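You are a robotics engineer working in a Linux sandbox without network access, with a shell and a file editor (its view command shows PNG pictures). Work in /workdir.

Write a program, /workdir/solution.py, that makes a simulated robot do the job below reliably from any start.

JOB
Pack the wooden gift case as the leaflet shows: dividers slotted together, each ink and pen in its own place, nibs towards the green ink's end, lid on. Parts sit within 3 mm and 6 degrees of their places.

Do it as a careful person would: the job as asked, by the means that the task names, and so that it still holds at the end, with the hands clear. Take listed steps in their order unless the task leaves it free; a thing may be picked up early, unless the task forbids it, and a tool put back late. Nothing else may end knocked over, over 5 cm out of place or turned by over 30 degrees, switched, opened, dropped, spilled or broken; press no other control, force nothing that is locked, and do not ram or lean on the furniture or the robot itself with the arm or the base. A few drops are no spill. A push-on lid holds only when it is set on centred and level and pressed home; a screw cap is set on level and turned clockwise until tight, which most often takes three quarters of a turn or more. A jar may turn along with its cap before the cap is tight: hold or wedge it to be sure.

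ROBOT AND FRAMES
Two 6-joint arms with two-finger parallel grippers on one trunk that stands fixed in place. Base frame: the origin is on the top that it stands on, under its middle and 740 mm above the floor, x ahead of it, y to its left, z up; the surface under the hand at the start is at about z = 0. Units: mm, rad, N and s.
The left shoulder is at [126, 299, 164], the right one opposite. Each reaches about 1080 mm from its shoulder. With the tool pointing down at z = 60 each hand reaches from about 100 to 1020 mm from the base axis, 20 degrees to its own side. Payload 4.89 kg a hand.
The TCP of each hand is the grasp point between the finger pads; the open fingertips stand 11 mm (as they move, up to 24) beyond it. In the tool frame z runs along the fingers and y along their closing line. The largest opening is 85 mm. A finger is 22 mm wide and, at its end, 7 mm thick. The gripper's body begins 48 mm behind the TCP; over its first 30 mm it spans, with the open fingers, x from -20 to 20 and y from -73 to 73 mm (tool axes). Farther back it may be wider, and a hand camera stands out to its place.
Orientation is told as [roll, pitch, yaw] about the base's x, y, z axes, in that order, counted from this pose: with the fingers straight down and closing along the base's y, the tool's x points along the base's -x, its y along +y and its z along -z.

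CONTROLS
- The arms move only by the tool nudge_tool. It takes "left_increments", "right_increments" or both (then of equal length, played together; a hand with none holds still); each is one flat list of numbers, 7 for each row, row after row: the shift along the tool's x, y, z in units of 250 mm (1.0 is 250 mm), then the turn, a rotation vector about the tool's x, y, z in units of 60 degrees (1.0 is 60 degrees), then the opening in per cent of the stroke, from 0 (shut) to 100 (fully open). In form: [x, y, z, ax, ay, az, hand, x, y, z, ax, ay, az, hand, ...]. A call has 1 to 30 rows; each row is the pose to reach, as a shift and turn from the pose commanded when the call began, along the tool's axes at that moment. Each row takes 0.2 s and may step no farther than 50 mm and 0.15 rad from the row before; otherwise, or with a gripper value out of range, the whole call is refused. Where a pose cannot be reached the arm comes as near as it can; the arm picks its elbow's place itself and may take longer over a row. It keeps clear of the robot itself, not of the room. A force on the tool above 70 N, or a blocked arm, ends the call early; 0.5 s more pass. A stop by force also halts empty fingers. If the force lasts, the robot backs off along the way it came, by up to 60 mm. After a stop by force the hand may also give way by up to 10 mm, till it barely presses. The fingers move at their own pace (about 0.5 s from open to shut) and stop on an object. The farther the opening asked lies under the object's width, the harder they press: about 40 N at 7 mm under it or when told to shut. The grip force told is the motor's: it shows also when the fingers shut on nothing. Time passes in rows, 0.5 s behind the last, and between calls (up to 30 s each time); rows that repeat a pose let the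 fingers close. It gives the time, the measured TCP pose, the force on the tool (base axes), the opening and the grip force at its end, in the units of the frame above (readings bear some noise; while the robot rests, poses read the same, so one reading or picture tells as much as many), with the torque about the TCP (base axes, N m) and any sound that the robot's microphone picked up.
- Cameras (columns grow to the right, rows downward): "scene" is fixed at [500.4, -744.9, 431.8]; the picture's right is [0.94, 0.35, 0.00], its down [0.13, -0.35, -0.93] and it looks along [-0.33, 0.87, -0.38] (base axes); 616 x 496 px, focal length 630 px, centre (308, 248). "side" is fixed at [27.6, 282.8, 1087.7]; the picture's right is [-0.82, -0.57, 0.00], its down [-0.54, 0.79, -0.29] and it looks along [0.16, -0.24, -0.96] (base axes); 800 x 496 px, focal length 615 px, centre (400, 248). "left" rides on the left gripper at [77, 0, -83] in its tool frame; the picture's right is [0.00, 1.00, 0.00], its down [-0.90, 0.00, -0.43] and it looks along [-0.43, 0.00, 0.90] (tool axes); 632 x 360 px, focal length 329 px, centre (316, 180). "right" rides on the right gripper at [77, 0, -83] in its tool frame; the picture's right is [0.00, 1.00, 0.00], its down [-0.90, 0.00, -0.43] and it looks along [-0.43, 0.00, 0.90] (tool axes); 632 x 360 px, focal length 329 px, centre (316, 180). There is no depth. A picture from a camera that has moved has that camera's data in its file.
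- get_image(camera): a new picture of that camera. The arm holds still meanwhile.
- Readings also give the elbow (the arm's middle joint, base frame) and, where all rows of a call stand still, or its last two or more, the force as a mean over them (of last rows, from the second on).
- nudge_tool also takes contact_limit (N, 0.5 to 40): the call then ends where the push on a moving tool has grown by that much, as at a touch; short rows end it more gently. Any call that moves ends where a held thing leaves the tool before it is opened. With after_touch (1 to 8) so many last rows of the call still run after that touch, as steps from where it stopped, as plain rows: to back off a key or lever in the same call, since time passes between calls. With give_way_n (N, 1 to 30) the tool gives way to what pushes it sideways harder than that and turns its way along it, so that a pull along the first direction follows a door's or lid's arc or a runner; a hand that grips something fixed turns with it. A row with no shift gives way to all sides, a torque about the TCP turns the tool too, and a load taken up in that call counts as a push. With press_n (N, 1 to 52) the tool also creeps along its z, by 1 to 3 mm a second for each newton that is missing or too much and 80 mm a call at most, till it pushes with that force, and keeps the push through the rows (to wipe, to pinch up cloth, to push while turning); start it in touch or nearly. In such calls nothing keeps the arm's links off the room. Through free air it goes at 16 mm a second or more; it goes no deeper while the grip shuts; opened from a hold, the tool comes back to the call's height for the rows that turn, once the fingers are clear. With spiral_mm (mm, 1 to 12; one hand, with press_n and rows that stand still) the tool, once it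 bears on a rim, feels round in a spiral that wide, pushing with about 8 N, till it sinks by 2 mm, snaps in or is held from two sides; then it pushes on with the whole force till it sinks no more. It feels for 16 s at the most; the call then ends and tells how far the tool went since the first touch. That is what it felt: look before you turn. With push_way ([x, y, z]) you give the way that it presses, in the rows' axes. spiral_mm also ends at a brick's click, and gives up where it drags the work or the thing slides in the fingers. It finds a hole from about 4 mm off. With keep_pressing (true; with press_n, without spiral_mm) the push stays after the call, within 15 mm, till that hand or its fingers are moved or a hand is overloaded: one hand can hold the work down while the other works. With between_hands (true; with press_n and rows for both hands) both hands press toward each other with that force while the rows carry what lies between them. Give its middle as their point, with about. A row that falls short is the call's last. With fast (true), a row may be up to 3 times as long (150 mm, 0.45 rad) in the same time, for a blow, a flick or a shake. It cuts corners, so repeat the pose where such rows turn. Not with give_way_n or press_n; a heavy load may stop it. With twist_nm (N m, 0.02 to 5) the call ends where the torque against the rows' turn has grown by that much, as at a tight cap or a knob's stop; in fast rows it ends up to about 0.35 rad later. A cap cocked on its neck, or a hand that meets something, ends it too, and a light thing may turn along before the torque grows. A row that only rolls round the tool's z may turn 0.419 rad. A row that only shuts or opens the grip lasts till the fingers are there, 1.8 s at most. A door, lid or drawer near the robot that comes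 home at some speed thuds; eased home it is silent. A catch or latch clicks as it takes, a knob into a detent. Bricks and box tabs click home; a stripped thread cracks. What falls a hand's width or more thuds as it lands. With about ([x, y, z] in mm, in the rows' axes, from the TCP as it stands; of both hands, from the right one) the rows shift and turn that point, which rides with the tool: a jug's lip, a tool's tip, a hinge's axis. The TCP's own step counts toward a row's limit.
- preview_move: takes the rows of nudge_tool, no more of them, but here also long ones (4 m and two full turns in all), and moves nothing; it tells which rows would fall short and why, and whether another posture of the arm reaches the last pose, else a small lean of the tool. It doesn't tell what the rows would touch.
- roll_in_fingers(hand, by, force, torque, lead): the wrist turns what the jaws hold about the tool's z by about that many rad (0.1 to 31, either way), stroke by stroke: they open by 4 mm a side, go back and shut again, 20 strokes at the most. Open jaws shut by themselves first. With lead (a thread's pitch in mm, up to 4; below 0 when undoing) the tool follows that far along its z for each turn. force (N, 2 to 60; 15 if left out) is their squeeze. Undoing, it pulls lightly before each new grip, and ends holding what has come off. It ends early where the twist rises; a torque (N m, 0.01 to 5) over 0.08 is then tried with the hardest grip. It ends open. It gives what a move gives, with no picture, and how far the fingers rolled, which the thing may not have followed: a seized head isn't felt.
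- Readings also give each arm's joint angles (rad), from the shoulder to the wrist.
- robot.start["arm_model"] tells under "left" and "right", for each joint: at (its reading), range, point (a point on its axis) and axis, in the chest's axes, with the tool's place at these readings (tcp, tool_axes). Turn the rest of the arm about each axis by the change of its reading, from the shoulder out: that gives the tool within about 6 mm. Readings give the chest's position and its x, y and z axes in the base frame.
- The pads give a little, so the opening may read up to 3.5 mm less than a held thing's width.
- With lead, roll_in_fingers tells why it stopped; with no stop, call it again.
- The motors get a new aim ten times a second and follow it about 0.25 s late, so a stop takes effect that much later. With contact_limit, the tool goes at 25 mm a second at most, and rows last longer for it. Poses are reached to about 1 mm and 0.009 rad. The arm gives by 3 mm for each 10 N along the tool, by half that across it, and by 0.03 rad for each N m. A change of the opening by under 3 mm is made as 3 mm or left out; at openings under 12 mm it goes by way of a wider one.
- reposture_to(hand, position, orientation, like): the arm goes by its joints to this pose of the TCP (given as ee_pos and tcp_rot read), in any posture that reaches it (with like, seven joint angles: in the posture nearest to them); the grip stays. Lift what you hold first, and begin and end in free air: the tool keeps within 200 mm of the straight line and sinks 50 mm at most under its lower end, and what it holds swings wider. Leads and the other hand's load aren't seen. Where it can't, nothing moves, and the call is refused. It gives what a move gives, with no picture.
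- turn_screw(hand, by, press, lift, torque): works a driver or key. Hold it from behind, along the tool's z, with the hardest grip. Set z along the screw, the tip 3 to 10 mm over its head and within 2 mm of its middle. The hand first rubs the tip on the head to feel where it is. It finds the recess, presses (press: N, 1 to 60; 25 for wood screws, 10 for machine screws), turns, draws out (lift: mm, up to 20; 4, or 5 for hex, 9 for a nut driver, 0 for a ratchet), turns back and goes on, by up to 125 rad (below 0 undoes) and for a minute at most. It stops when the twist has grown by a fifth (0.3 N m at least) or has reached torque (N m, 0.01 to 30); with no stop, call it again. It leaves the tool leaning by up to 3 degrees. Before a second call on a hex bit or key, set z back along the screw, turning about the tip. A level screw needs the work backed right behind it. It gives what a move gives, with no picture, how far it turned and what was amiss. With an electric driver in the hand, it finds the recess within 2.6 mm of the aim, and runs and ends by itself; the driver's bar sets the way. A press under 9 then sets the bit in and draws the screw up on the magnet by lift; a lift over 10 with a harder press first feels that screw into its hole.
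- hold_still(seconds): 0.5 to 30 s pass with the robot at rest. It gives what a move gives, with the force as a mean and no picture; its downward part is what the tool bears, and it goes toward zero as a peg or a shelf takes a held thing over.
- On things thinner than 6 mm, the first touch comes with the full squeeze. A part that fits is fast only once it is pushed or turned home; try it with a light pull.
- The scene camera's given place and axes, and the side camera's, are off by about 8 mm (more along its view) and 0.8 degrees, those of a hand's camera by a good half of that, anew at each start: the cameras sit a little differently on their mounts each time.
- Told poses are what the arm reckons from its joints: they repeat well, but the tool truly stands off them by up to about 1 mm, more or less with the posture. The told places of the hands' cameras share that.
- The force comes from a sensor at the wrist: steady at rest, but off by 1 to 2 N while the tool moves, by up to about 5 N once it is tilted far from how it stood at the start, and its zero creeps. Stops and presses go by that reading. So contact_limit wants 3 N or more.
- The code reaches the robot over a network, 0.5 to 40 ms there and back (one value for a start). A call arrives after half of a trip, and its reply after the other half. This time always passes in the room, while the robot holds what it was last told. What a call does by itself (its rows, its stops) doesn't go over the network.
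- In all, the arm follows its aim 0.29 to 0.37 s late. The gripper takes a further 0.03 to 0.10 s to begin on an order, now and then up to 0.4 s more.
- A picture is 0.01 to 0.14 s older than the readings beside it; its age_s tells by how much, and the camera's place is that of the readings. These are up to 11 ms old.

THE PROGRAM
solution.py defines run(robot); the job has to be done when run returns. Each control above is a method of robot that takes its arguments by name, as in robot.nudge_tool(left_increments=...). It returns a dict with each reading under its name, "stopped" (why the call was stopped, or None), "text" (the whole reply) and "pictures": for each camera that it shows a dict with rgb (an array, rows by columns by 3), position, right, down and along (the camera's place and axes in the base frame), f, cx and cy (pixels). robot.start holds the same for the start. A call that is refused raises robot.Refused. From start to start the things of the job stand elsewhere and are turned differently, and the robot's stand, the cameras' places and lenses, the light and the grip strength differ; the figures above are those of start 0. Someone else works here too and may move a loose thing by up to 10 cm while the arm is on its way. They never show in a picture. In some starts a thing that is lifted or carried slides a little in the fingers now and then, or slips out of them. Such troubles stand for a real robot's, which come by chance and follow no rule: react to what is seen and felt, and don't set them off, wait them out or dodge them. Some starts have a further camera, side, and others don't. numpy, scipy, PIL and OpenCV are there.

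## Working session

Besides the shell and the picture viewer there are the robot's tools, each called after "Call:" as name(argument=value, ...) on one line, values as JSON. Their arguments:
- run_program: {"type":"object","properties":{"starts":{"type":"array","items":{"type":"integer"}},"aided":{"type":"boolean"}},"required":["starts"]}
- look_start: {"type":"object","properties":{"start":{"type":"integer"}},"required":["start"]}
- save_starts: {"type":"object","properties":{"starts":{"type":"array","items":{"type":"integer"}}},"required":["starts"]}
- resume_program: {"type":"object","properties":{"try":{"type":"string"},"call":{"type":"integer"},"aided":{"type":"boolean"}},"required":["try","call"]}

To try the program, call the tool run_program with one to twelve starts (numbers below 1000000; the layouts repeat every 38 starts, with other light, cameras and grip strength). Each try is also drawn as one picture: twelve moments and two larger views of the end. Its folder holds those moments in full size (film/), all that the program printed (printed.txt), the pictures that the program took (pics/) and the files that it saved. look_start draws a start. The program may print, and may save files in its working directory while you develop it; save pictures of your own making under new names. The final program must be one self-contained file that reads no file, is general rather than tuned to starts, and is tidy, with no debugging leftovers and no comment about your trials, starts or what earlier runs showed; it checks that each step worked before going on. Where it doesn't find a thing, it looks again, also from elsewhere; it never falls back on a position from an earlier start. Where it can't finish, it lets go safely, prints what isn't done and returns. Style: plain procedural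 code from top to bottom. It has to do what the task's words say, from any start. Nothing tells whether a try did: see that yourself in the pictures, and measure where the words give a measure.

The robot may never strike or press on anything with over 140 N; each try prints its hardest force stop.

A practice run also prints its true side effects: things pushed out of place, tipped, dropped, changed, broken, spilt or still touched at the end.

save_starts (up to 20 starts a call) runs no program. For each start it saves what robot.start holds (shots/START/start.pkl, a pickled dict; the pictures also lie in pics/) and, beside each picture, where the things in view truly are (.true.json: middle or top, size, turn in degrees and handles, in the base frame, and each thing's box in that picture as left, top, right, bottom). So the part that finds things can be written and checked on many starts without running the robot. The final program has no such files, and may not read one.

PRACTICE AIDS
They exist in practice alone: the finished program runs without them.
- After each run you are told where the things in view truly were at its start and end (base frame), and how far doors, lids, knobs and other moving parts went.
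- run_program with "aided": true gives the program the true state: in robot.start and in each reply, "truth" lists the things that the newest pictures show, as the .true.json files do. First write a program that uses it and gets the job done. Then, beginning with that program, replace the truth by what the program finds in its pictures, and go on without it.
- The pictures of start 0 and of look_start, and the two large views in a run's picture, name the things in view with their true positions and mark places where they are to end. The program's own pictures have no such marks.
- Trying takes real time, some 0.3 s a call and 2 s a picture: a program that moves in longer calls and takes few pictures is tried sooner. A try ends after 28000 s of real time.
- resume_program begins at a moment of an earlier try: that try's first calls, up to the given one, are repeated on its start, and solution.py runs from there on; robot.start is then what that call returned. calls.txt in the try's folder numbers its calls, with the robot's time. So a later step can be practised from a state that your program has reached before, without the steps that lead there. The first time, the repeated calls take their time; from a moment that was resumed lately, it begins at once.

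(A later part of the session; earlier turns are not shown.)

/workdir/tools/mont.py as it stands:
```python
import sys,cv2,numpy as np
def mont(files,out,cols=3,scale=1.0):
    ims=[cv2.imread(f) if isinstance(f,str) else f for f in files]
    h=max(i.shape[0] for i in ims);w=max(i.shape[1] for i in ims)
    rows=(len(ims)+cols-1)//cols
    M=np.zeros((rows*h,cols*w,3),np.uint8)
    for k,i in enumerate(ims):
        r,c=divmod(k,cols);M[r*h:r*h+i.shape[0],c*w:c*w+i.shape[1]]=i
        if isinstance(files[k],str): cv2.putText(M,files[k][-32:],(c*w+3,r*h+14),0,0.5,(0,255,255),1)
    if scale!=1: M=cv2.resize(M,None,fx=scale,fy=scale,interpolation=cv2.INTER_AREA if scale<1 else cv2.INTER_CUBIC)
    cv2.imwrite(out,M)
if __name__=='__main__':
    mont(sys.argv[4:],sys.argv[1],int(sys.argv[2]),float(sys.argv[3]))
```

View /workdir/view/a.png

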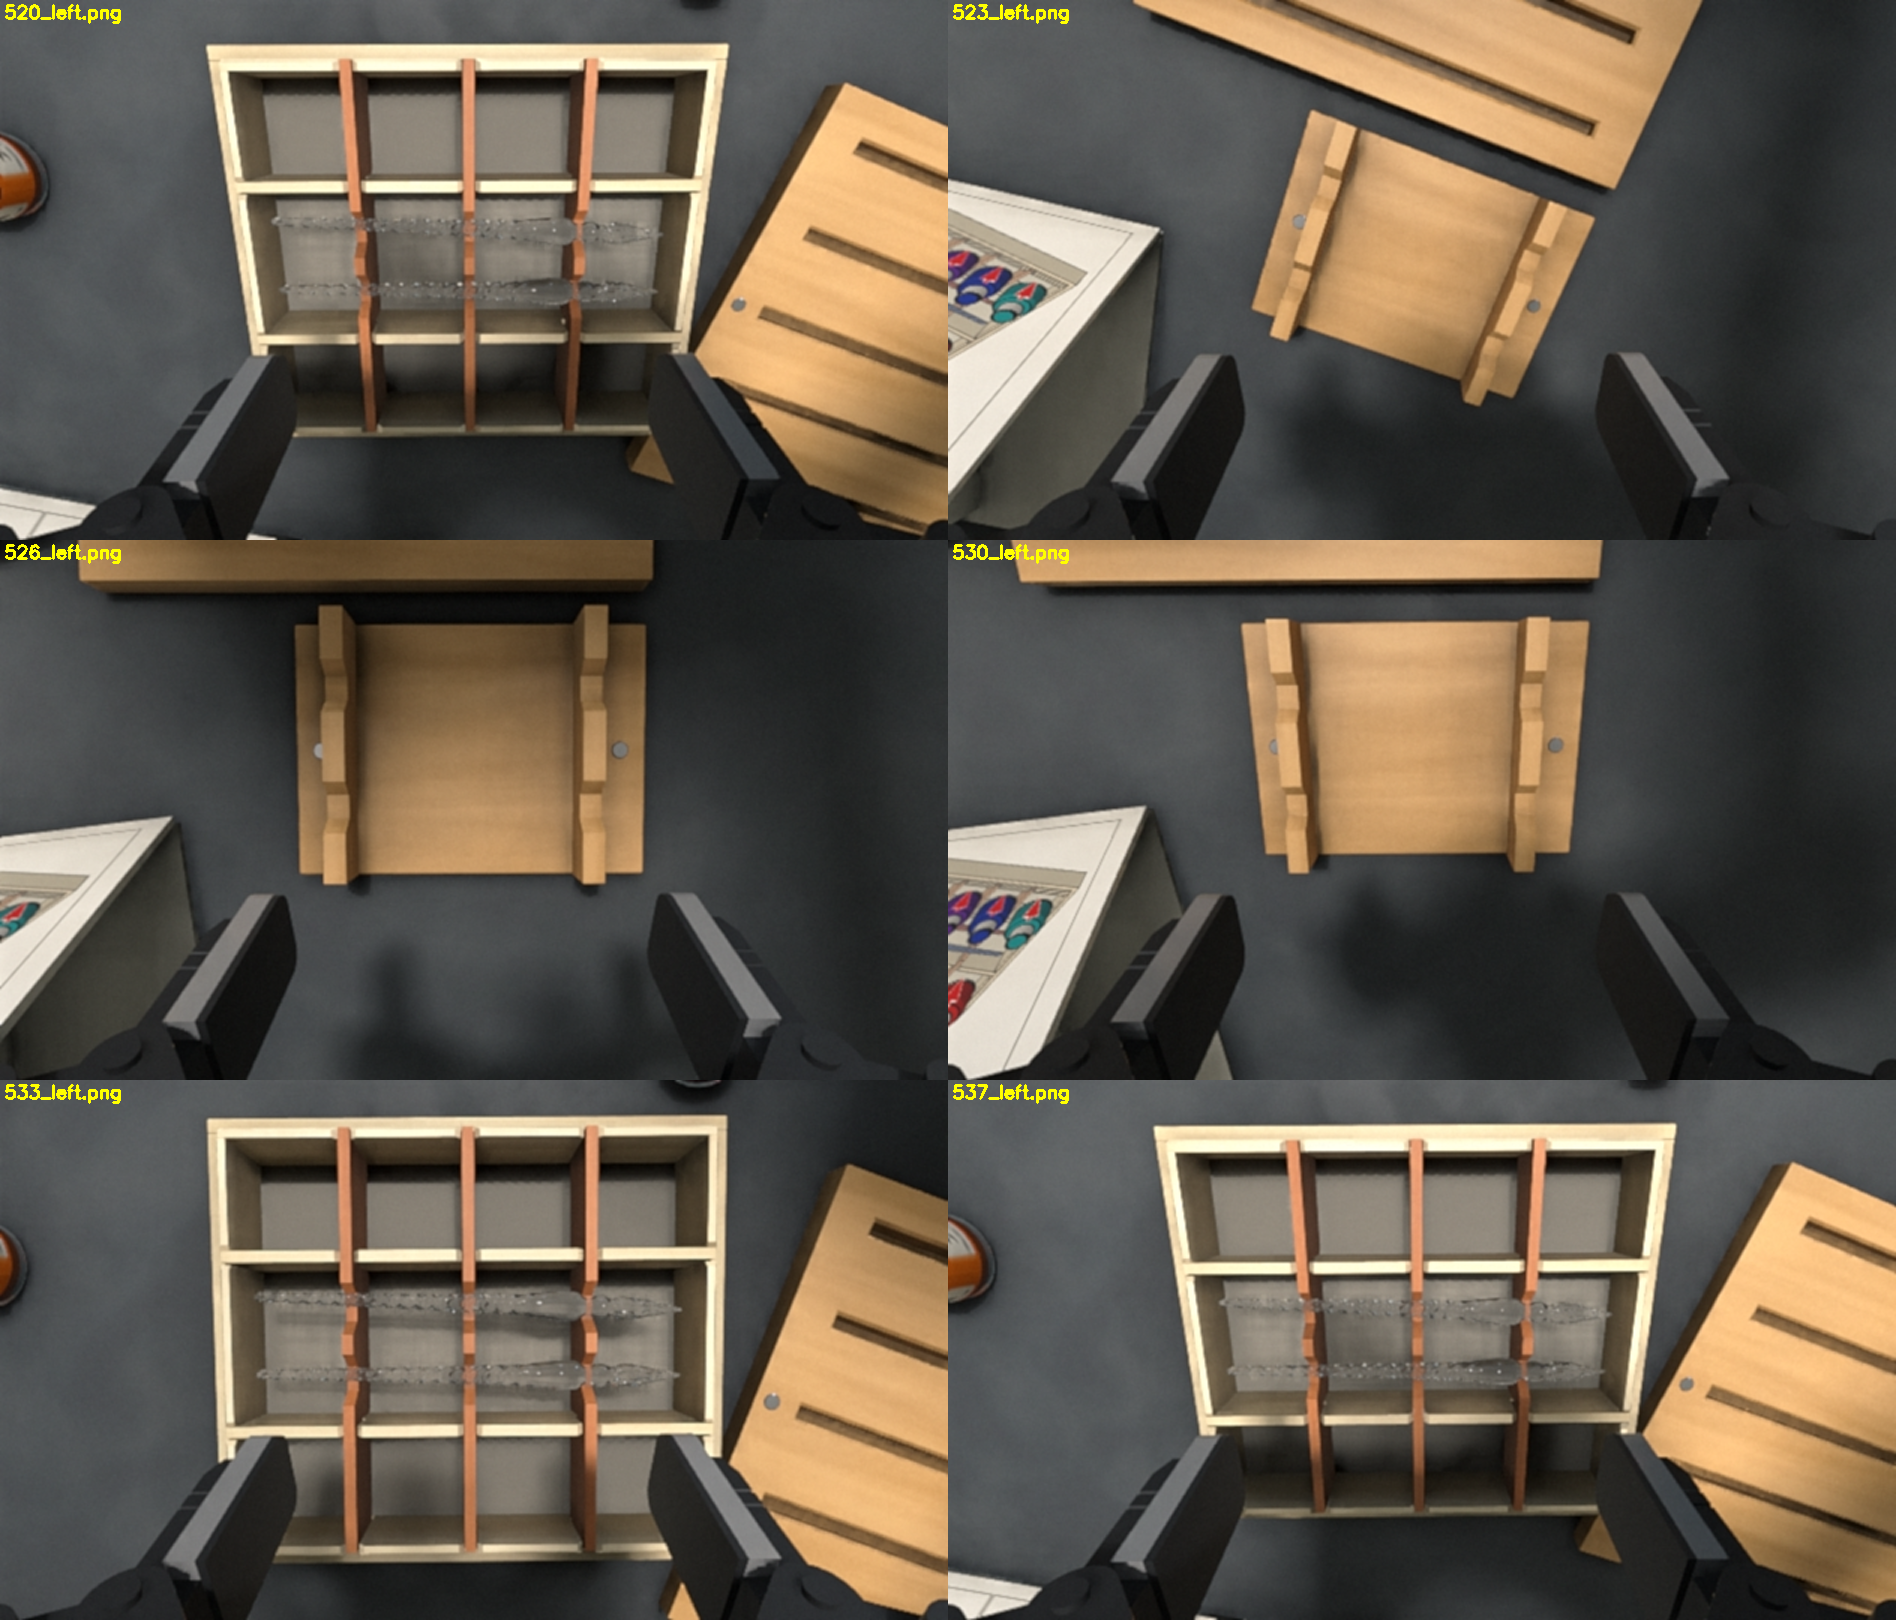

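```bash
cd /workdir && ls dev tools && grep -n "PEN_MARK" dev/*.py && grep -n "def " dev/p4_find.py dev/p7_task.py
```

```text
dev:
base0.py
p0_head.py
p1_arm.py
p2_move.py
p3_see.py
p4_find.py
p4z_fallen.py
p5_plan.py
p6_survey.py
p7_task.py
p8_fallen.py
p9_run.py
solution_v1.py
x_d.py
x_dbg.py
x_f.py
x_g.py
x_r.py
x_t1.py
x_t2.py
x_t3.py

tools:
T.pk
cam.py
ed.py
env.py
final.py
meas.py
mont.py
overview.py
sumr.sh
dev/p7_task.py:7:PEN_HEIGHT, PEN_OPENING, PEN_MARK, PEN_ROWS = 30.2, 12.4, 0.06, (12.5, -12.5)
dev/p7_task.py:194:        if min(mark for mark, _ in found.values()) < PEN_MARK:
dev/p7_task.py:243:    if mark > PEN_MARK:
dev/p4_find.py:13:def level_view(picture, image, place, height, half, pitch):
dev/p4_find.py:25:def to_base(place, point):
dev/p4_find.py:29:def to_local(place, point):
dev/p4_find.py:33:def below(picture):
dev/p4_find.py:38:def box_guesses(picture, box, count=4):
dev/p4_find.py:71:def box_outline(picture, box, place):
dev/p4_find.py:89:def slide_box(pictures, box, place, reach):
dev/p4_find.py:105:def fit_box(pictures, box, place, reaches=(8, 4, 2, 2), mount_too=False):
dev/p4_find.py:116:        def misfit(tried):
dev/p4_find.py:128:def refit_box(pictures, box, earlier):
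dev/p4_find.py:133:def colour_at(picture, points):
dev/p4_find.py:140:def looks_like(picture, box, place):
dev/p4_find.py:150:def find_box(pictures, box):
dev/p4_find.py:172:def pen_pattern():
dev/p4_find.py:184:def glassiness(picture, place, height, half):
dev/p4_find.py:196:def find_pen(pictures, place, height, reach, turns):
dev/p4_find.py:217:def fit_cap(picture, middle, reach=3):
dev/p4_find.py:226:        def misfit(tried):
dev/p4_find.py:238:def find_caps(picture, height=CAP_TOP):
dev/p4_find.py:246:    def around(image, radius, every):
dev/p4_find.py:267:def saturation_of(ink):
dev/p4_find.py:271:def ink_of(cap):
dev/p4_find.py:282:def wood_image(picture, kind):
dev/p4_find.py:288:def top_image(picture, kind):
dev/p4_find.py:293:def divider_shift(picture, kind, frame):
dev/p4_find.py:297:    def tones(along, across):
dev/p7_task.py:15:def shifted(frame, along=0.0, across=0.0, up=0.0):
dev/p7_task.py:19:def hover(hand, pose, opening):
dev/p7_task.py:25:def pick_up(plan, frame, width, shape, slack=2.0):
dev/p7_task.py:40:def let_go(hand, opening):
dev/p7_task.py:47:def check_case(hand, hide):
dev/p7_task.py:57:def bring_over(hand, held, seat, low, high, height=HOVER):
dev/p7_task.py:67:def level_on_liner(hand, held, seat, across):
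dev/p7_task.py:86:def slide_in(hand, held, seat, half):
dev/p7_task.py:90:    def pose(inward, height, tilt):
dev/p7_task.py:103:def racked_divider(kind, slot):
dev/p7_task.py:115:def take_standing_divider(kind, frame, grips, seats):
dev/p7_task.py:124:def set_divider(kind, number, x, y, yaw, again):
dev/p7_task.py:133:    def seat():
dev/p7_task.py:149:def divider_balls(kind):
dev/p7_task.py:153:def pen_views(hand, frame):
dev/p7_task.py:167:def pen_seat(y):
dev/p7_task.py:171:def straighten_pen(hand, held, found, seat):
dev/p7_task.py:180:def check_pens(places):
dev/p7_task.py:210:def carry_pen(source, y):
dev/p7_task.py:231:def set_pen(number, again):
dev/p7_task.py:248:def stands_in_case(picture, x, y):
dev/p7_task.py:255:def find_ink(ink):
dev/p7_task.py:269:def set_ink(ink, x, y, again):
dev/p7_task.py:304:def knob_frames(place, height):
dev/p7_task.py:308:def knob_grips(middle, lowest):
dev/p7_task.py:313:def work_in(hand):
dev/p7_task.py:322:def carry_lid():
dev/p7_task.py:326:    def source():
dev/p7_task.py:329:    def seat():
dev/p7_task.py:355:def set_lid(again):
```

```bash
cd /workdir && cat tools/env.py && cat runs/040_start128/printed.txt && ls runs/040_start128/pics | tail -30
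```

```text
import sys,pickle,glob,json,os
sys.path.insert(0,'/workdir/tools')
for f in sorted(glob.glob('/workdir/dev/p[0-9]*.py')): exec(compile(open(f).read(),f,'exec'))
now.refused={h:[] for h in HANDS}; now.mount_fault={}; now.tall_things=NOTHING; now.load=dict.fromkeys(HANDS); now.low_things=58; now.bounds=vec(900,1100)
from mont import mont
def load(f,hand=None):
    p,r=pickle.load(open(f,'rb'))[:2]
    if hand is None:
        hand=min(HANDS,key=lambda h:np.linalg.norm(np.array(r[h+'_ee_pos'])-p['position']))
    q=as_picture(p,hand,r[hand+'_gripper_width']); q.reading=r; q.name=os.path.basename(f); return q
def pview(p,o,u,v,ur,vr,s,grid=10,gain=1.0):
    U,V=np.meshgrid(np.arange(ur[0],ur[1],1/s),np.arange(vr[1],vr[0],-1/s))
    X=np.array(o,float)+U[...,None]*np.array(u,float)+V[...,None]*np.array(v,float)
    q=project(p,X).astype(np.float32)
    im=np.clip(cv2.remap(p.rgb[:,:,::-1].copy(),q[...,0],q[...,1],cv2.INTER_CUBIC),0,255)
    im=(255*(im/255.)**(1/gain)).astype(np.uint8)
    if grid:
        ov=im.copy(); T=[]
        for a in np.arange(np.ceil(ur[0]/grid)*grid,ur[1],grid):
            x=int(round((a-ur[0])*s)); cv2.line(ov,(x,0),(x,im.shape[0]),(0,255,0),1); T.append((f'{a:g}',(x+2,10)))
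        for a in np.arange(np.ceil(vr[0]/grid)*grid,vr[1],grid):
            y=int(round((vr[1]-a)*s)); cv2.line(ov,(0,y),(im.shape[1],y),(0,255,0),1); T.append((f'{a:g}',(2,y-2)))
        im=cv2.addWeighted(im,.75,ov,.25,0)
        for t,o in T: cv2.putText(im,t,o,0,.35,(0,255,255),1)
    return im
def u8(p): return np.ascontiguousarray(np.clip(p.rgb[:,:,::-1],0,255).astype(np.uint8))
def draw(im,p,pts,col,fault=None,s=1):
    for q in project(p,np.asarray(pts),fault): cv2.circle(im,(int(round((q[0]+.5)*s-.5)),int(round((q[1]+.5)*s-.5))),1,col,-1)
    return im
def run_pics(d):
    files=sorted((f for f in glob.glob(d+'/pics/*.png') if not os.path.basename(f).startswith('000')),key=lambda f:int(os.path.basename(f).split('_')[0]))
    return [Record(**m,file=f) for m,f in zip(pickle.load(open(d+'/meta.pk','rb')),files)]
def pic_of(m,state=True):
    shot=dict(m.shot); shot['rgb']=cv2.imread(m.file)[:,:,::-1]
    if state: vars(now).update(m.state); now.reading=m.reading
    return as_picture(shot,m.hand,m.reading[m.hand+'_gripper_width'])
def label(im,t): cv2.putText(im,t,(4,14),0,.5,(0,255,255),1); return im
def say(*a): pass
def drops(kind,runs):
    for d in runs:
        M=[m for m in run_pics(d) if m.tag.startswith('dropped '+kind)]
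        for t in dict.fromkeys(m.tag for m in M): yield d,t,[m for m in M if m.tag==t]
DROPRUNS=sorted(glob.glob('/workdir/runs/01[78]_*'))
red pen: a pen is not seen in its notches
red pen: a pen is not seen in its notches
red pen: a pen is not seen in its notches
red pen: a pen is not seen in its notches
red pen: a pen is not seen in its notches
red pen: a pen is not seen in its notches
red pen: a pen is not seen in its notches
red pen: a pen is not seen in its notches
Not done: red pen, red ink, orange ink, yellow ink, green ink, teal ink, blue ink, purple ink, pink ink, lid
488_left.json
488_left.png
491_left.json
491_left.png
495_left.json
495_left.png
498_left.json
498_left.png
503_left.json
503_left.png
506_left.json
506_left.png
509_left.json
509_left.png
513_left.json
513_left.png
516_left.json
516_left.png
520_left.json
520_left.png
523_left.json
523_left.png
526_left.json
526_left.png
530_left.json
530_left.png
533_left.json
533_left.png
537_left.json
537_left.png
```

```bash
cd /workdir && cat dev/p7_task.py && sed -n 1,36p dev/p4_find.py && sed -n 168,216p dev/p4_find.py
```

```text
# ---------------------------------------------------------------- handling

SHELF = 34.5            # the top of the dividers in the case
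CASE_FLOOR, KNOB_TOP = 5.5, 52.0
PEN_HEIGHT, PEN_OPENING, PEN_MARK, PEN_ROWS = 30.2, 12.4, 0.06, (12.5, -12.5)
SPINS = np.radians(np.arange(0, 360, 20))
BOTTLE_BALLS = balls(vec(0, 0, -35), vec(0, 0, -20), 19, 2)
LID_BALLS = np.vstack([balls(vec(-80, -68, -35) * [side, side, 1], vec(80 * way, -68 * way, -35), 18, 7)
                       for side in (-1, 1) for way in (-1, 1)])
LEANS = (0, 0.15, -0.15, 0.3, -0.3, 0.45, -0.45, 0.6, -0.6)


def shifted(frame, along=0.0, across=0.0, up=0.0):
    return frame[0] + frame[1] @ vec(along, across, up), frame[1]


def hover(hand, pose, opening):
    rise(hand)
    now.opening[hand] = opening
    travel(hand, *raised(pose, HOVER))


def pick_up(plan, frame, width, shape, slack=2.0):
    """Grips the item that has this frame and lifts it. Gives its frame as the hand sees it."""
    hand, pose = plan.hand, tool_for(plan.held, frame)
    go(hand, *raised(pose, 20))
    if feel_way(hand, [pose], 4, 6) > slack:
        raise Trouble("the fingers met something on their way down")
    if abs(set_jaws(hand, 0) - width) > 3.5:
        set_jaws(hand, width + 16)
        raise Trouble("the fingers did not get hold of it")
    held = held_as(hand, frame)[0] * [1, 0, 1], plan.held[1]
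    now.load[hand], now.taken_from = moved_balls(shape, held), now.aim[hand]
    glide(hand, line(pose, raised(pose, 12), 4) + line(raised(pose, 12), raised(pose, HOVER), 22))
    return held


def let_go(hand, opening):
    now.load[hand] = None
    set_jaws(hand, opening)
    pose = now.aim[hand]
    glide(hand, line(pose, raised(pose, 24), 8) + line(raised(pose, 24), raised(pose, HOVER)))


def check_case(hand, hide):
    """Measures the case anew from where the hand is, or from higher up if too little of it shows from there."""
    fit = refit_box([hide(take_picture(hand))], CASE, now.case)
    say("case", to_local(now.case, np.append(fit.place[:2], 0))[:2], 1000 * (fit.place[2] - now.case[2]), fit.share, fit.cover)
    if fit.share > 0.7 and fit.cover > 0.2:
        now.case = fit.place
    else:
        now.case, _ = look_for(hand, CASE, now.case, hide)


def bring_over(hand, held, seat, low, high, height=HOVER):
    """Carries the load, a block from low to high, over its seat and measures the case from there."""
    travel(hand, *raised(tool_for(held, seat()), height))
    check_case(hand, lambda picture: without(picture, low, high, frame_of(hand, held)))
    pose = raised(tool_for(held, seat()), height)
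    if np.linalg.norm(pose[0] - now.aim[hand][0]) > 6:
        travel(hand, *pose)
    return tool_for(held, seat())


def level_on_liner(hand, held, seat, across):
    """Sets a divider down on one side of the liner. That levels it and tells how deep it hangs in the fingers."""
    middle = (seat[0] - np.append(now.case[:2], 0)) @ seat[1][:, 1]
    height, idle = LINER_TOP + DIVIDER_HEIGHT - SHELF, idle_balls(hand)
    poses = [tool_for(held, shifted(seat, 0, side * across - middle, height)) for side in (-1, 1)]
    pose = max(poses, key=lambda pose: min(clearance(hand, *pose, idle), 10) - np.linalg.norm(pose[0] - seat[0]) / 50)
    travel(hand, *raised(pose, 30))
    for _ in range(3):      # a divider that has turned in the fingers touches early, with one end
        short = feel_way(hand, [raised(pose, -6)], 2.5, 8) - 6
        if short < 1:
            break
    held = held_as(hand, raised(frame_of(hand, held), -short))[0], held[1]
    go(hand, *raised(now.aim[hand], 20), step=7)
    say("touch", short)
    if short < -4:
        raise Trouble("the divider did not touch the liner")
    return held


def slide_in(hand, held, seat, half):
    """Lowers a divider into its grooves, dips its near end and draws that to the wall, so that the far end clears."""
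    corner = vec(-half, 0, -DIVIDER_HEIGHT)

    def pose(inward, height, tilt):
        axes = seat[1] @ turned([0, -tilt, 0])
        return tool_for(held, (seat[0] + seat[1] @ (corner + [inward, 0, height]) - axes @ corner, axes))

    go(hand, *pose(1.2, 34, 0))
    if feel_way(hand, [pose(1.2, 26.5, 0), pose(1.4, 20, 0.036)], 1.3, 10) < 2:
        feel_way(hand, [pose(-2.4, 20, 0.036)], 0.8, 4)
        wall = (tool_pose(hand)[0] - pose(0, 20, 0.036)[0]) @ seat[1][:, 0] - 0.3
        say("wall", wall)
        feel_way(hand, [pose(wall, 15, 0.036), pose(wall, 10, 0), pose(wall, -2.5, 0)], 1.3, 12)
    return frame_of(hand, held)[0][2] - seat[0][2]


def racked_divider(kind, slot):
    """The frame of the divider that stands in this slot of the rack."""
    hand = best_viewer(frame_at(now.rack, 0, slot)[0], 285)
    now.opening[hand] = 85
    now.rack, picture = look_for(hand, RACK, now.rack, spot=slot, slant=0.08, nearest=285)
    shift = divider_shift(picture, kind, frame_at(now.rack, 0, slot, RACKED_TOP))
    say("end", shift)
    if shift is None:
        raise Trouble("it does not stand in its slot of the rack")
    return frame_at(now.rack, shift, slot, RACKED_TOP)


def take_standing_divider(kind, frame, grips, seats):
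    """Takes a divider by its top. Gives the plan for seating it, and its frame in the hand."""
    sources = [frame, (frame[0], frame[1] @ about_z(np.pi))]
    plan = plan_move(grips, sources, seats)
    say(kind, plan.hand, plan.heading, plan.cost, tool_angles(plan.held[1].T)[1])
    hover(plan.hand, tool_for(plan.held, sources[plan.source]), 26)
    return plan, pick_up(plan, sources[plan.source], 4, divider_balls(kind))


def set_divider(kind, number, x, y, yaw, again):
    half, slot = DIVIDERS[kind].half, now.slots[kind][number]
    now.racked.discard(slot)
    grips = [(10 * abs(lean), grip(72 - half, -9, -19, lean)) for lean in LEANS]
    seats = [frame_at(now.case, x, y, SHELF, yaw + turn) for turn in (0, np.pi)]
    taken = take_fallen_divider(kind, slot, grips, seats) if again else None
    plan, held = taken or take_standing_divider(kind, racked_divider(kind, slot), grips, seats)
    hand = plan.hand

    def seat():
        return frame_at(now.case, x, y, SHELF, yaw + np.pi * plan.goal)

    block = vec(-half - 5, -4, -DIVIDER_HEIGHT), vec(half + 5, 4, 2)
    bring_over(hand, held, seat, *block)
    for allowance in (0, -2, 2):        # the divider may have slid along the fingers
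        held = level_on_liner(hand, held, seat(), DIVIDERS[kind].liner)
        bring_over(hand, held, seat, *block, height=48)
        short = slide_in(hand, held, shifted(seat(), allowance), half)
        say("short", short)
        if short < 2:
            return let_go(hand, 16)
        go(hand, *raised(now.aim[hand], 60), step=6)
    raise Trouble("it does not go down into its grooves")


def divider_balls(kind):
    return balls(vec(10 - DIVIDERS[kind].half, 0, -15), vec(DIVIDERS[kind].half - 10, 0, -15), 12, 9)


def pen_views(hand, frame):
    """Two pictures of a pen that has about this frame, with its length across them."""
    across = np.arctan2(frame[1][1, 1], frame[1][0, 1])
    yaws = across + vec(0, np.pi, 0.4, -0.4, np.pi + 0.4, np.pi - 0.4)
    pictures = []
    for distance, slant in ((185, 0.05), (205, 0.3)):
        facing = tool_angles(now.aim[hand][1])[0]
        pictures.append(look_at(hand, frame[0], distance, slant,
                                sorted(yaws, key=lambda yaw: np.cos(yaw - facing) < 0)))
    if not any(pictures):
        raise Trouble("the pen cannot be looked at")
    return [picture for picture in pictures if picture is not None]


def pen_seat(y):
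    return frame_at(now.case, -0.5, y, PEN_HEIGHT)


def straighten_pen(hand, held, found, seat):
    """Pinches a pen in the case with the very fingertips, which clear the dividers, and slides it to its place."""
    feel_way(hand, [tool_for(held, found)], 1.5, 4)
    set_jaws(hand, 0)
    position, axes = tool_for(held, seat)
    go(hand, vec(position[0], position[1], now.aim[hand][0][2]), axes, step=1.5)
    let_go(hand, PEN_OPENING)


def check_pens(places):
    """Measures the pens in the case and moves those that have rolled or slid to the middle of their notches."""
    for _ in range(4):
        hand = best_viewer(pen_seat(0)[0], 170)
        now.opening[hand] = 85
        pictures = pen_views(hand, pen_seat(0))
        fit = refit_box(pictures, CASE, now.case)
        if fit.share < 0.65:
            now.case, _ = look_for(hand, CASE, now.case)
            continue
        now.case = fit.place
        found = {y: find_pen(pictures, np.append(pen_seat(y)[0][:2], now.case[2]), PEN_HEIGHT, vec(10, 5),
                             np.radians(np.arange(-4, 4.1, 0.5))) for y in places}
        say("pens", [(round(float(mark), 3), to_local(now.case, np.append(place[:2], 0))[:2].round(1).tolist()) for mark, place in found.values()], [to_local(now.case, np.array(k["centre"])).round(1).tolist() for k in now.robot.last if "gift pen" in k["name"]])
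        if min(mark for mark, _ in found.values()) < PEN_MARK:
            raise Trouble("a pen is not seen in its notches")
        off = [y for y, (_, place) in found.items() if np.hypot(*(place - pen_seat(y)[0])[:2]) > 1.5]
        if not off:
            return
        for y in off:
            frame = np.append(found[y][1][:2], PEN_HEIGHT), pen_seat(y)[1]
            along = -22 - to_local(now.case, frame[0])[0] / 2
            grips = [(10 * abs(lean), grip(along, 0, -2, lean, yaw)) for lean in LEANS[:3] for yaw in (0, np.pi)]
            plan = plan_move(grips, [frame], [pen_seat(y)])
            hover(plan.hand, tool_for(plan.held, frame), PEN_OPENING)
            go(plan.hand, *raised(tool_for(plan.held, frame), 14))
            straighten_pen(plan.hand, plan.held, frame, pen_seat(y))
    raise Trouble("a pen does not stay in the middle of its notches")


def carry_pen(source, y):
    grips = [(10 * abs(lean) + cost, grip(along, 0, -13, lean, yaw)) for lean in LEANS[:3] for yaw in (0, np.pi)
             for cost, along in ((0, -17), (3, 15.5)) if abs(to_local(now.rest, shifted(source, along)[0])[0]) < 29]
    inward = y - 1.8 * np.sign(y)       # there the fingers can open beside the long divider
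    plan = plan_move(grips, [source], [pen_seat(y)])
    hand = plan.hand
    hover(hand, tool_for(plan.held, source), 24)
    held = pick_up(plan, source, 7, balls(vec(-75, 0, 0), vec(75, 0, 0), 6, 12))
    pose = bring_over(hand, held, lambda: pen_seat(inward), vec(-84, -8, -15), vec(84, 8, 7))
    go(hand, *raised(pose, 22))
    short = feel_way(hand, [raised(pose, -2.5)], 1.2, 3.5) - 2.5
    say("short", short, read(hand, "gripper_width"))
    if short > 15:
        raise Trouble("it does not go down into its notches")
    now.load[hand] = None
    set_jaws(hand, PEN_OPENING)
    held = held[0] - 11 * held[1][:, 2], held[1]
    go(hand, *raised(tool_for(held, pen_seat(inward)), 1.5), step=4)
    straighten_pen(hand, held, pen_seat(inward), pen_seat(y))


def set_pen(number, again):
    """The pens are of clear glass and look alike, so they are told by their order on the rest."""
    hand = best_viewer(np.append(now.rest[:2], 23), 170, ["left"])
    if again:
        now.rest, _ = look_for(hand, REST, now.rest)
    middle = frame_at(now.rest, 0, (22, -22)[number], 23)
    now.opening[hand] = 85
    pictures = pen_views(hand, middle)
    turns = np.radians(np.arange(-12, 12.1, 0.5))
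    marks = [find_pen(pictures, vec(*middle[0][:2], now.rest[2] + way), 23, vec(45, 16), turns) for way in (0, np.pi)]
    mark, place = max(marks, key=lambda found: found[0])
    say("pen", marks[0][0], marks[1][0], place)
    if mark > PEN_MARK:
        carry_pen(frame_at(place, z=23), PEN_ROWS[number])
    check_pens(PEN_ROWS[:number + 1])


def stands_in_case(picture, x, y):
    seat = to_base(now.case, vec(x, y, CASE_FLOOR + CAP_TOP))
    cap = fit_cap(picture, seat, 5)
    say("cap", None if cap is None else to_local(now.case, cap.middle) - [x, y, 0])
    return cap is not None and np.linalg.norm(cap.middle - seat) < 3


def find_ink(ink):
    """Looks for a bottle round where it was last seen or held, and then all over the table."""
    for spot in [place * [1, 1, 0] for place in (now.lost_at, now.inks.get(ink)) if place is not None]:
        picture = look_at(best_viewer(spot, 300), spot, 300)
        if picture is not None and (ink in note_inks([picture]) or stand_up_ink(ink, [picture])):
            return
    for shift in ((0, 0), (70, 60)):
        for hand in HANDS[::-1]:
            pictures = look_round(hand, shift)
            if ink in note_inks(pictures) or stand_up_ink(ink, pictures):
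                return
    raise Trouble("it was not found")


def set_ink(ink, x, y, again):
    if again:
        now.case, picture = look_for(best_viewer(frame_at(now.case)[0], 240), CASE, now.case)
        if stands_in_case(picture, x, y):
            return
    if again or ink not in now.inks:
        find_ink(ink)
    others = np.array([NOTHING[0, :3]] + [place for name, place in now.inks.items() if name != ink])
    sources = [(now.inks[ink], about_z(spin)) for spin in SPINS]
    spaces = [cdist([shifted(frame, 0, side)[0] for side in (-29, 29)], others).min() for frame in sources]
    sources = [frame for frame, space in zip(sources, spaces) if space >= min(24, max(spaces))]
    grips = [(10 * abs(lean), grip(0, -6, -14, lean)) for lean in LEANS]
    plan = plan_move(grips, sources, [frame_at(now.case, x, y, CASE_FLOOR + CAP_TOP, spin) for spin in SPINS])
    hand, source = plan.hand, sources[plan.source]
    say(ink, hand, plan.heading, plan.cost, tool_angles(plan.held[1].T)[1])
    hover(hand, tool_for(plan.held, source), 44)
    for height in (HOVER, 22):
        go(hand, *raised(tool_for(plan.held, source), height))
        if ink not in note_inks([take_picture(hand)]) or np.linalg.norm(now.inks[ink] - source[0]) > 12:
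            raise Trouble("it is not where it was seen before")
        source = now.inks[ink], source[1]
    held = pick_up(plan, source, 21.5, BOTTLE_BALLS)
    pose = bring_over(hand, held, lambda: frame_at(now.case, x, y, CASE_FLOOR + CAP_TOP, SPINS[plan.goal]),
                      vec(-22, -22, -64), vec(22, 22, 0))
    go(hand, *raised(pose, 44))
    short = feel_way(hand, [raised(pose, -2.5)], 2.0, 6) - 2.5
    say("short", short)
    if short > 15:
        raise Trouble("it does not go down into its place")
    let_go(hand, 34)
    if not stands_in_case(take_picture(hand), x, y):
        raise Trouble("it is not seen in its place")
    del now.inks[ink]


def knob_frames(place, height):
    return [frame_at(place, z=height + KNOB_TOP, yaw=turn) for turn in (0, np.pi)]


def knob_grips(middle, lowest):
    return [(10 * abs(lean) + abs(wrap(yaw, np.pi / 2)), grip(0, middle, lowest, lean, yaw))
            for lean in LEANS[:5] for yaw in np.radians([0, 45, 90, 135])]


def work_in(hand):
    """Presses lightly on the lid while it circles and twists a little, so that it drops over the liner."""
    position, axes = now.aim[hand]
    poses = [(position + min(3, 0.5 * (k + 1), 0.7 * (21 - k)) * vec(np.cos(0.9 * k), np.sin(0.9 * k), 0),
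              about_z(0.03 * np.sin(0.6 * k)) @ axes) for k in range(22)]
    play(hand, poses, press_n=8)
    now.aim[hand] = tool_pose(hand)


def carry_lid():
    plan = plan_move(knob_grips(-7, -16), knob_frames(now.lid, 0), knob_frames(now.case, CASE.top))
    hand = plan.hand

    def source():
        return knob_frames(now.lid, 0)[plan.source]

    def seat():
        return knob_frames(now.case, CASE.top)[plan.goal]

    now.opening[hand] = 44
    now.case, _ = look_for(hand, CASE, now.case, yaw=tool_angles(tool_for(plan.held, seat())[1])[0])
    now.lid, picture = look_for(hand, LID, now.lid, yaw=tool_angles(tool_for(plan.held, source())[1])[0])
    now.knob = Record(hand=hand, colour=colour_at(picture, source()[0] + 6 * CIRCLE))
    say("lid", hand, plan.heading, plan.cost, tool_angles(plan.held[1].T))
    hover(hand, tool_for(plan.held, source()), 44)
    fit = refit_box([take_picture(hand)], LID, now.lid)
    say("lid", fit.place - now.lid, fit.share, fit.cover)
    if fit.share < 0.6 or np.hypot(*(fit.place - now.lid)[:2]) > 2:
        raise Trouble("it is not where it was seen before")
    pose = tool_for(pick_up(plan, source(), 22, LID_BALLS), seat())
    travel(hand, *raised(pose, HOVER - 25))
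    go(hand, *raised(pose, 24))
    short = feel_way(hand, [raised(pose, -4)], 1.2, 12) - 4
    say("short", short)
    if not -2.5 < short < 15:
        raise Trouble("it does not come down on the case")
    if short > 1:
        work_in(hand)
    now.lost_at = seat()[0]     # should it prove to sit badly, it is fetched from there
    let_go(hand, 40)


def set_lid(again):
    """Carries the lid to the case and presses it home with the shut fingertips, which also tells how high it sits."""
    if again and now.lost_at is not None:
        fetch_lid()
    check_pens(PEN_ROWS)
    carry_lid()
    seats = knob_frames(now.case, CASE.top)
    plan = plan_move(knob_grips(0, 0), seats, seats)
    pose = tool_for(plan.held, seats[plan.source])
    hover(plan.hand, pose, 0)
    go(plan.hand, *raised(pose, 16))
    short = feel_way(plan.hand, [raised(pose, -12)], 1.2, 20) - 12
    say("press", short, read(plan.hand, "force"))
    let_go(plan.hand, 0)
    if not -4 < short <= 2.3:
        raise Trouble("it does not sit level on the case")

# ---------------------------------------------------------------- finding things

MOUNT_FIRMNESS = np.array([0.2, 0.2, 0.12, 90, 90, 90])
EDGE_BIAS = 0.22        # blur shifts a bright edge outward by this many pixels
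CASE = Record(name="case", half=vec(95, 83), top=29.0, blueness=(0.7, 1.2), knob=(0.9, 1.1))
WALL, LINER, LINER_TOP = 5.0, 4.0, 35.0
LID = Record(name="lid", half=vec(95, 83), top=34.0, blueness=(0.75, 1.6), knob=(0.3, 0.78))
RACK = Record(name="divider rack", half=vec(110, 100), top=12.0, blueness=(0.2, 0.68), knob=(0, 9))
REST = Record(name="pen rest", half=vec(70, 50), top=6.0, blueness=(0.2, 0.68), knob=(0, 9))


def level_view(picture, image, place, height, half, pitch):
    """The image laid out on a level plane round place; columns run along the place's x and rows along its y."""
    position, axes = camera_pose(picture)
    count = 2 * np.round(np.array(half) / pitch).astype(int) + 1
    frame = about_z(place[2]) * pitch
    first = vec(place[0], place[1], height) - frame[:, :2] @ (count // 2)
    lens = np.array([[picture.f, 0, picture.centre[0]], [0, picture.f, picture.centre[1]], [0, 0, 1]])
    warp = lens @ axes.T @ np.column_stack([frame[:, 0], frame[:, 1], first - position])
    return cv2.warpPerspective(image, warp, (int(count[0]), int(count[1])),
                               flags=cv2.INTER_LINEAR | cv2.WARP_INVERSE_MAP)


def to_base(place, point):
    return point @ about_z(place[2]).T + vec(place[0], place[1], 0)


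def to_local(place, point):
    return (point - vec(place[0], place[1], 0)) @ about_z(place[2])


def below(picture):
    """The place on the table at the picture's middle."""
    return np.append(on_level(picture, picture.centre, 0.0)[:2], 0.0)

                      [41, 4.6], [44, 2.8], [49, 3.8], [54, 3.4], [60, 4.2], [66, 3.5], [73, 2.0], [79.5, 0.3]])
PEN_PITCH = 0.4


def pen_pattern():
    """Weights that reward glints and rims along a glass pen's outline and calm just outside it."""
    across, along = np.mgrid[-25:26, -213:214] * PEN_PITCH
    radius = np.interp(along, *PEN_SHAPE.T)
    outside = np.hypot(np.maximum(np.abs(across) - radius, 0), np.maximum(np.abs(along) - 79, 0))
    rim = (outside < 0.3) * (0.25 + (np.abs(across) > radius - 1.3))
    calm = ((outside > 0.9) & (outside < 3.5)) * 1.0
    rim[along < -74] *= 3
    calm[(along < -79.5) & (np.abs(across) < 2.5)] = 3
    return (rim / rim.sum() - calm / calm.sum()).astype(np.float32)


def glassiness(picture, place, height, half):
    """A level view of how much each spot differs from its neighbours across the pen's way."""
    view = level_view(picture, np.log(picture.rgb + 15), place, height, half, PEN_PITCH)
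    seen = level_view(picture, cv2.erode(picture.free, np.ones((5, 5)), borderValue=0), place, height, half, PEN_PITCH)
    view = cv2.GaussianBlur(view, (0, 0), sigmaX=1.2, sigmaY=0.5)
    rims = np.sqrt(np.abs(np.gradient(view, axis=0)).max(axis=2).clip(0.008, 0.1))
    hue = view[..., 2] - view[..., 0]
    body = np.sqrt(np.abs(hue - median_filter(hue, (61, 1), mode="reflect")).clip(0.02, 0.2))
    marks = rims + 0.4 * body
    return np.where(seen, marks - np.median(marks), 0).astype(np.float32)


def find_pen(pictures, place, height, reach, turns):
    """A mark for the best match of a pen within reach (along, across) of place, and its middle and its nib's way."""
    pattern, best = pen_pattern(), (0.0, place)
    half = (np.array(pattern.shape[::-1]) // 2) * PEN_PITCH + reach
    view = np.mean([glassiness(picture, place, height, half + [3, 22]) for picture in pictures], axis=0)
    middle, size = np.array(view.shape[::-1]) // 2, 2 * np.round(half / PEN_PITCH).astype(int) + 1
    for turn in turns:
        spin = about_z(turn)[:2, :2]
        warp = np.column_stack([spin, middle - spin @ (size // 2)])
        spun = cv2.warpAffine(view, warp, size.tolist(), flags=cv2.WARP_INVERSE_MAP | cv2.INTER_LINEAR)
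        marks = cv2.matchTemplate(spun, pattern, cv2.TM_CCORR)
        row, column = np.unravel_index(np.argmax(marks), marks.shape)
        if marks[row, column] > best[0]:
            shift = (vec(column, row) - np.array(marks.shape[::-1]) // 2) * PEN_PITCH
            best = marks[row, column], np.append(to_base(place, np.append(spin @ shift, 0))[:2], place[2] + turn)
    return best


CAP_TOP, DISC_RADIUS, BOTTLE_RADIUS = 52.0, 8.75, 18.5
```

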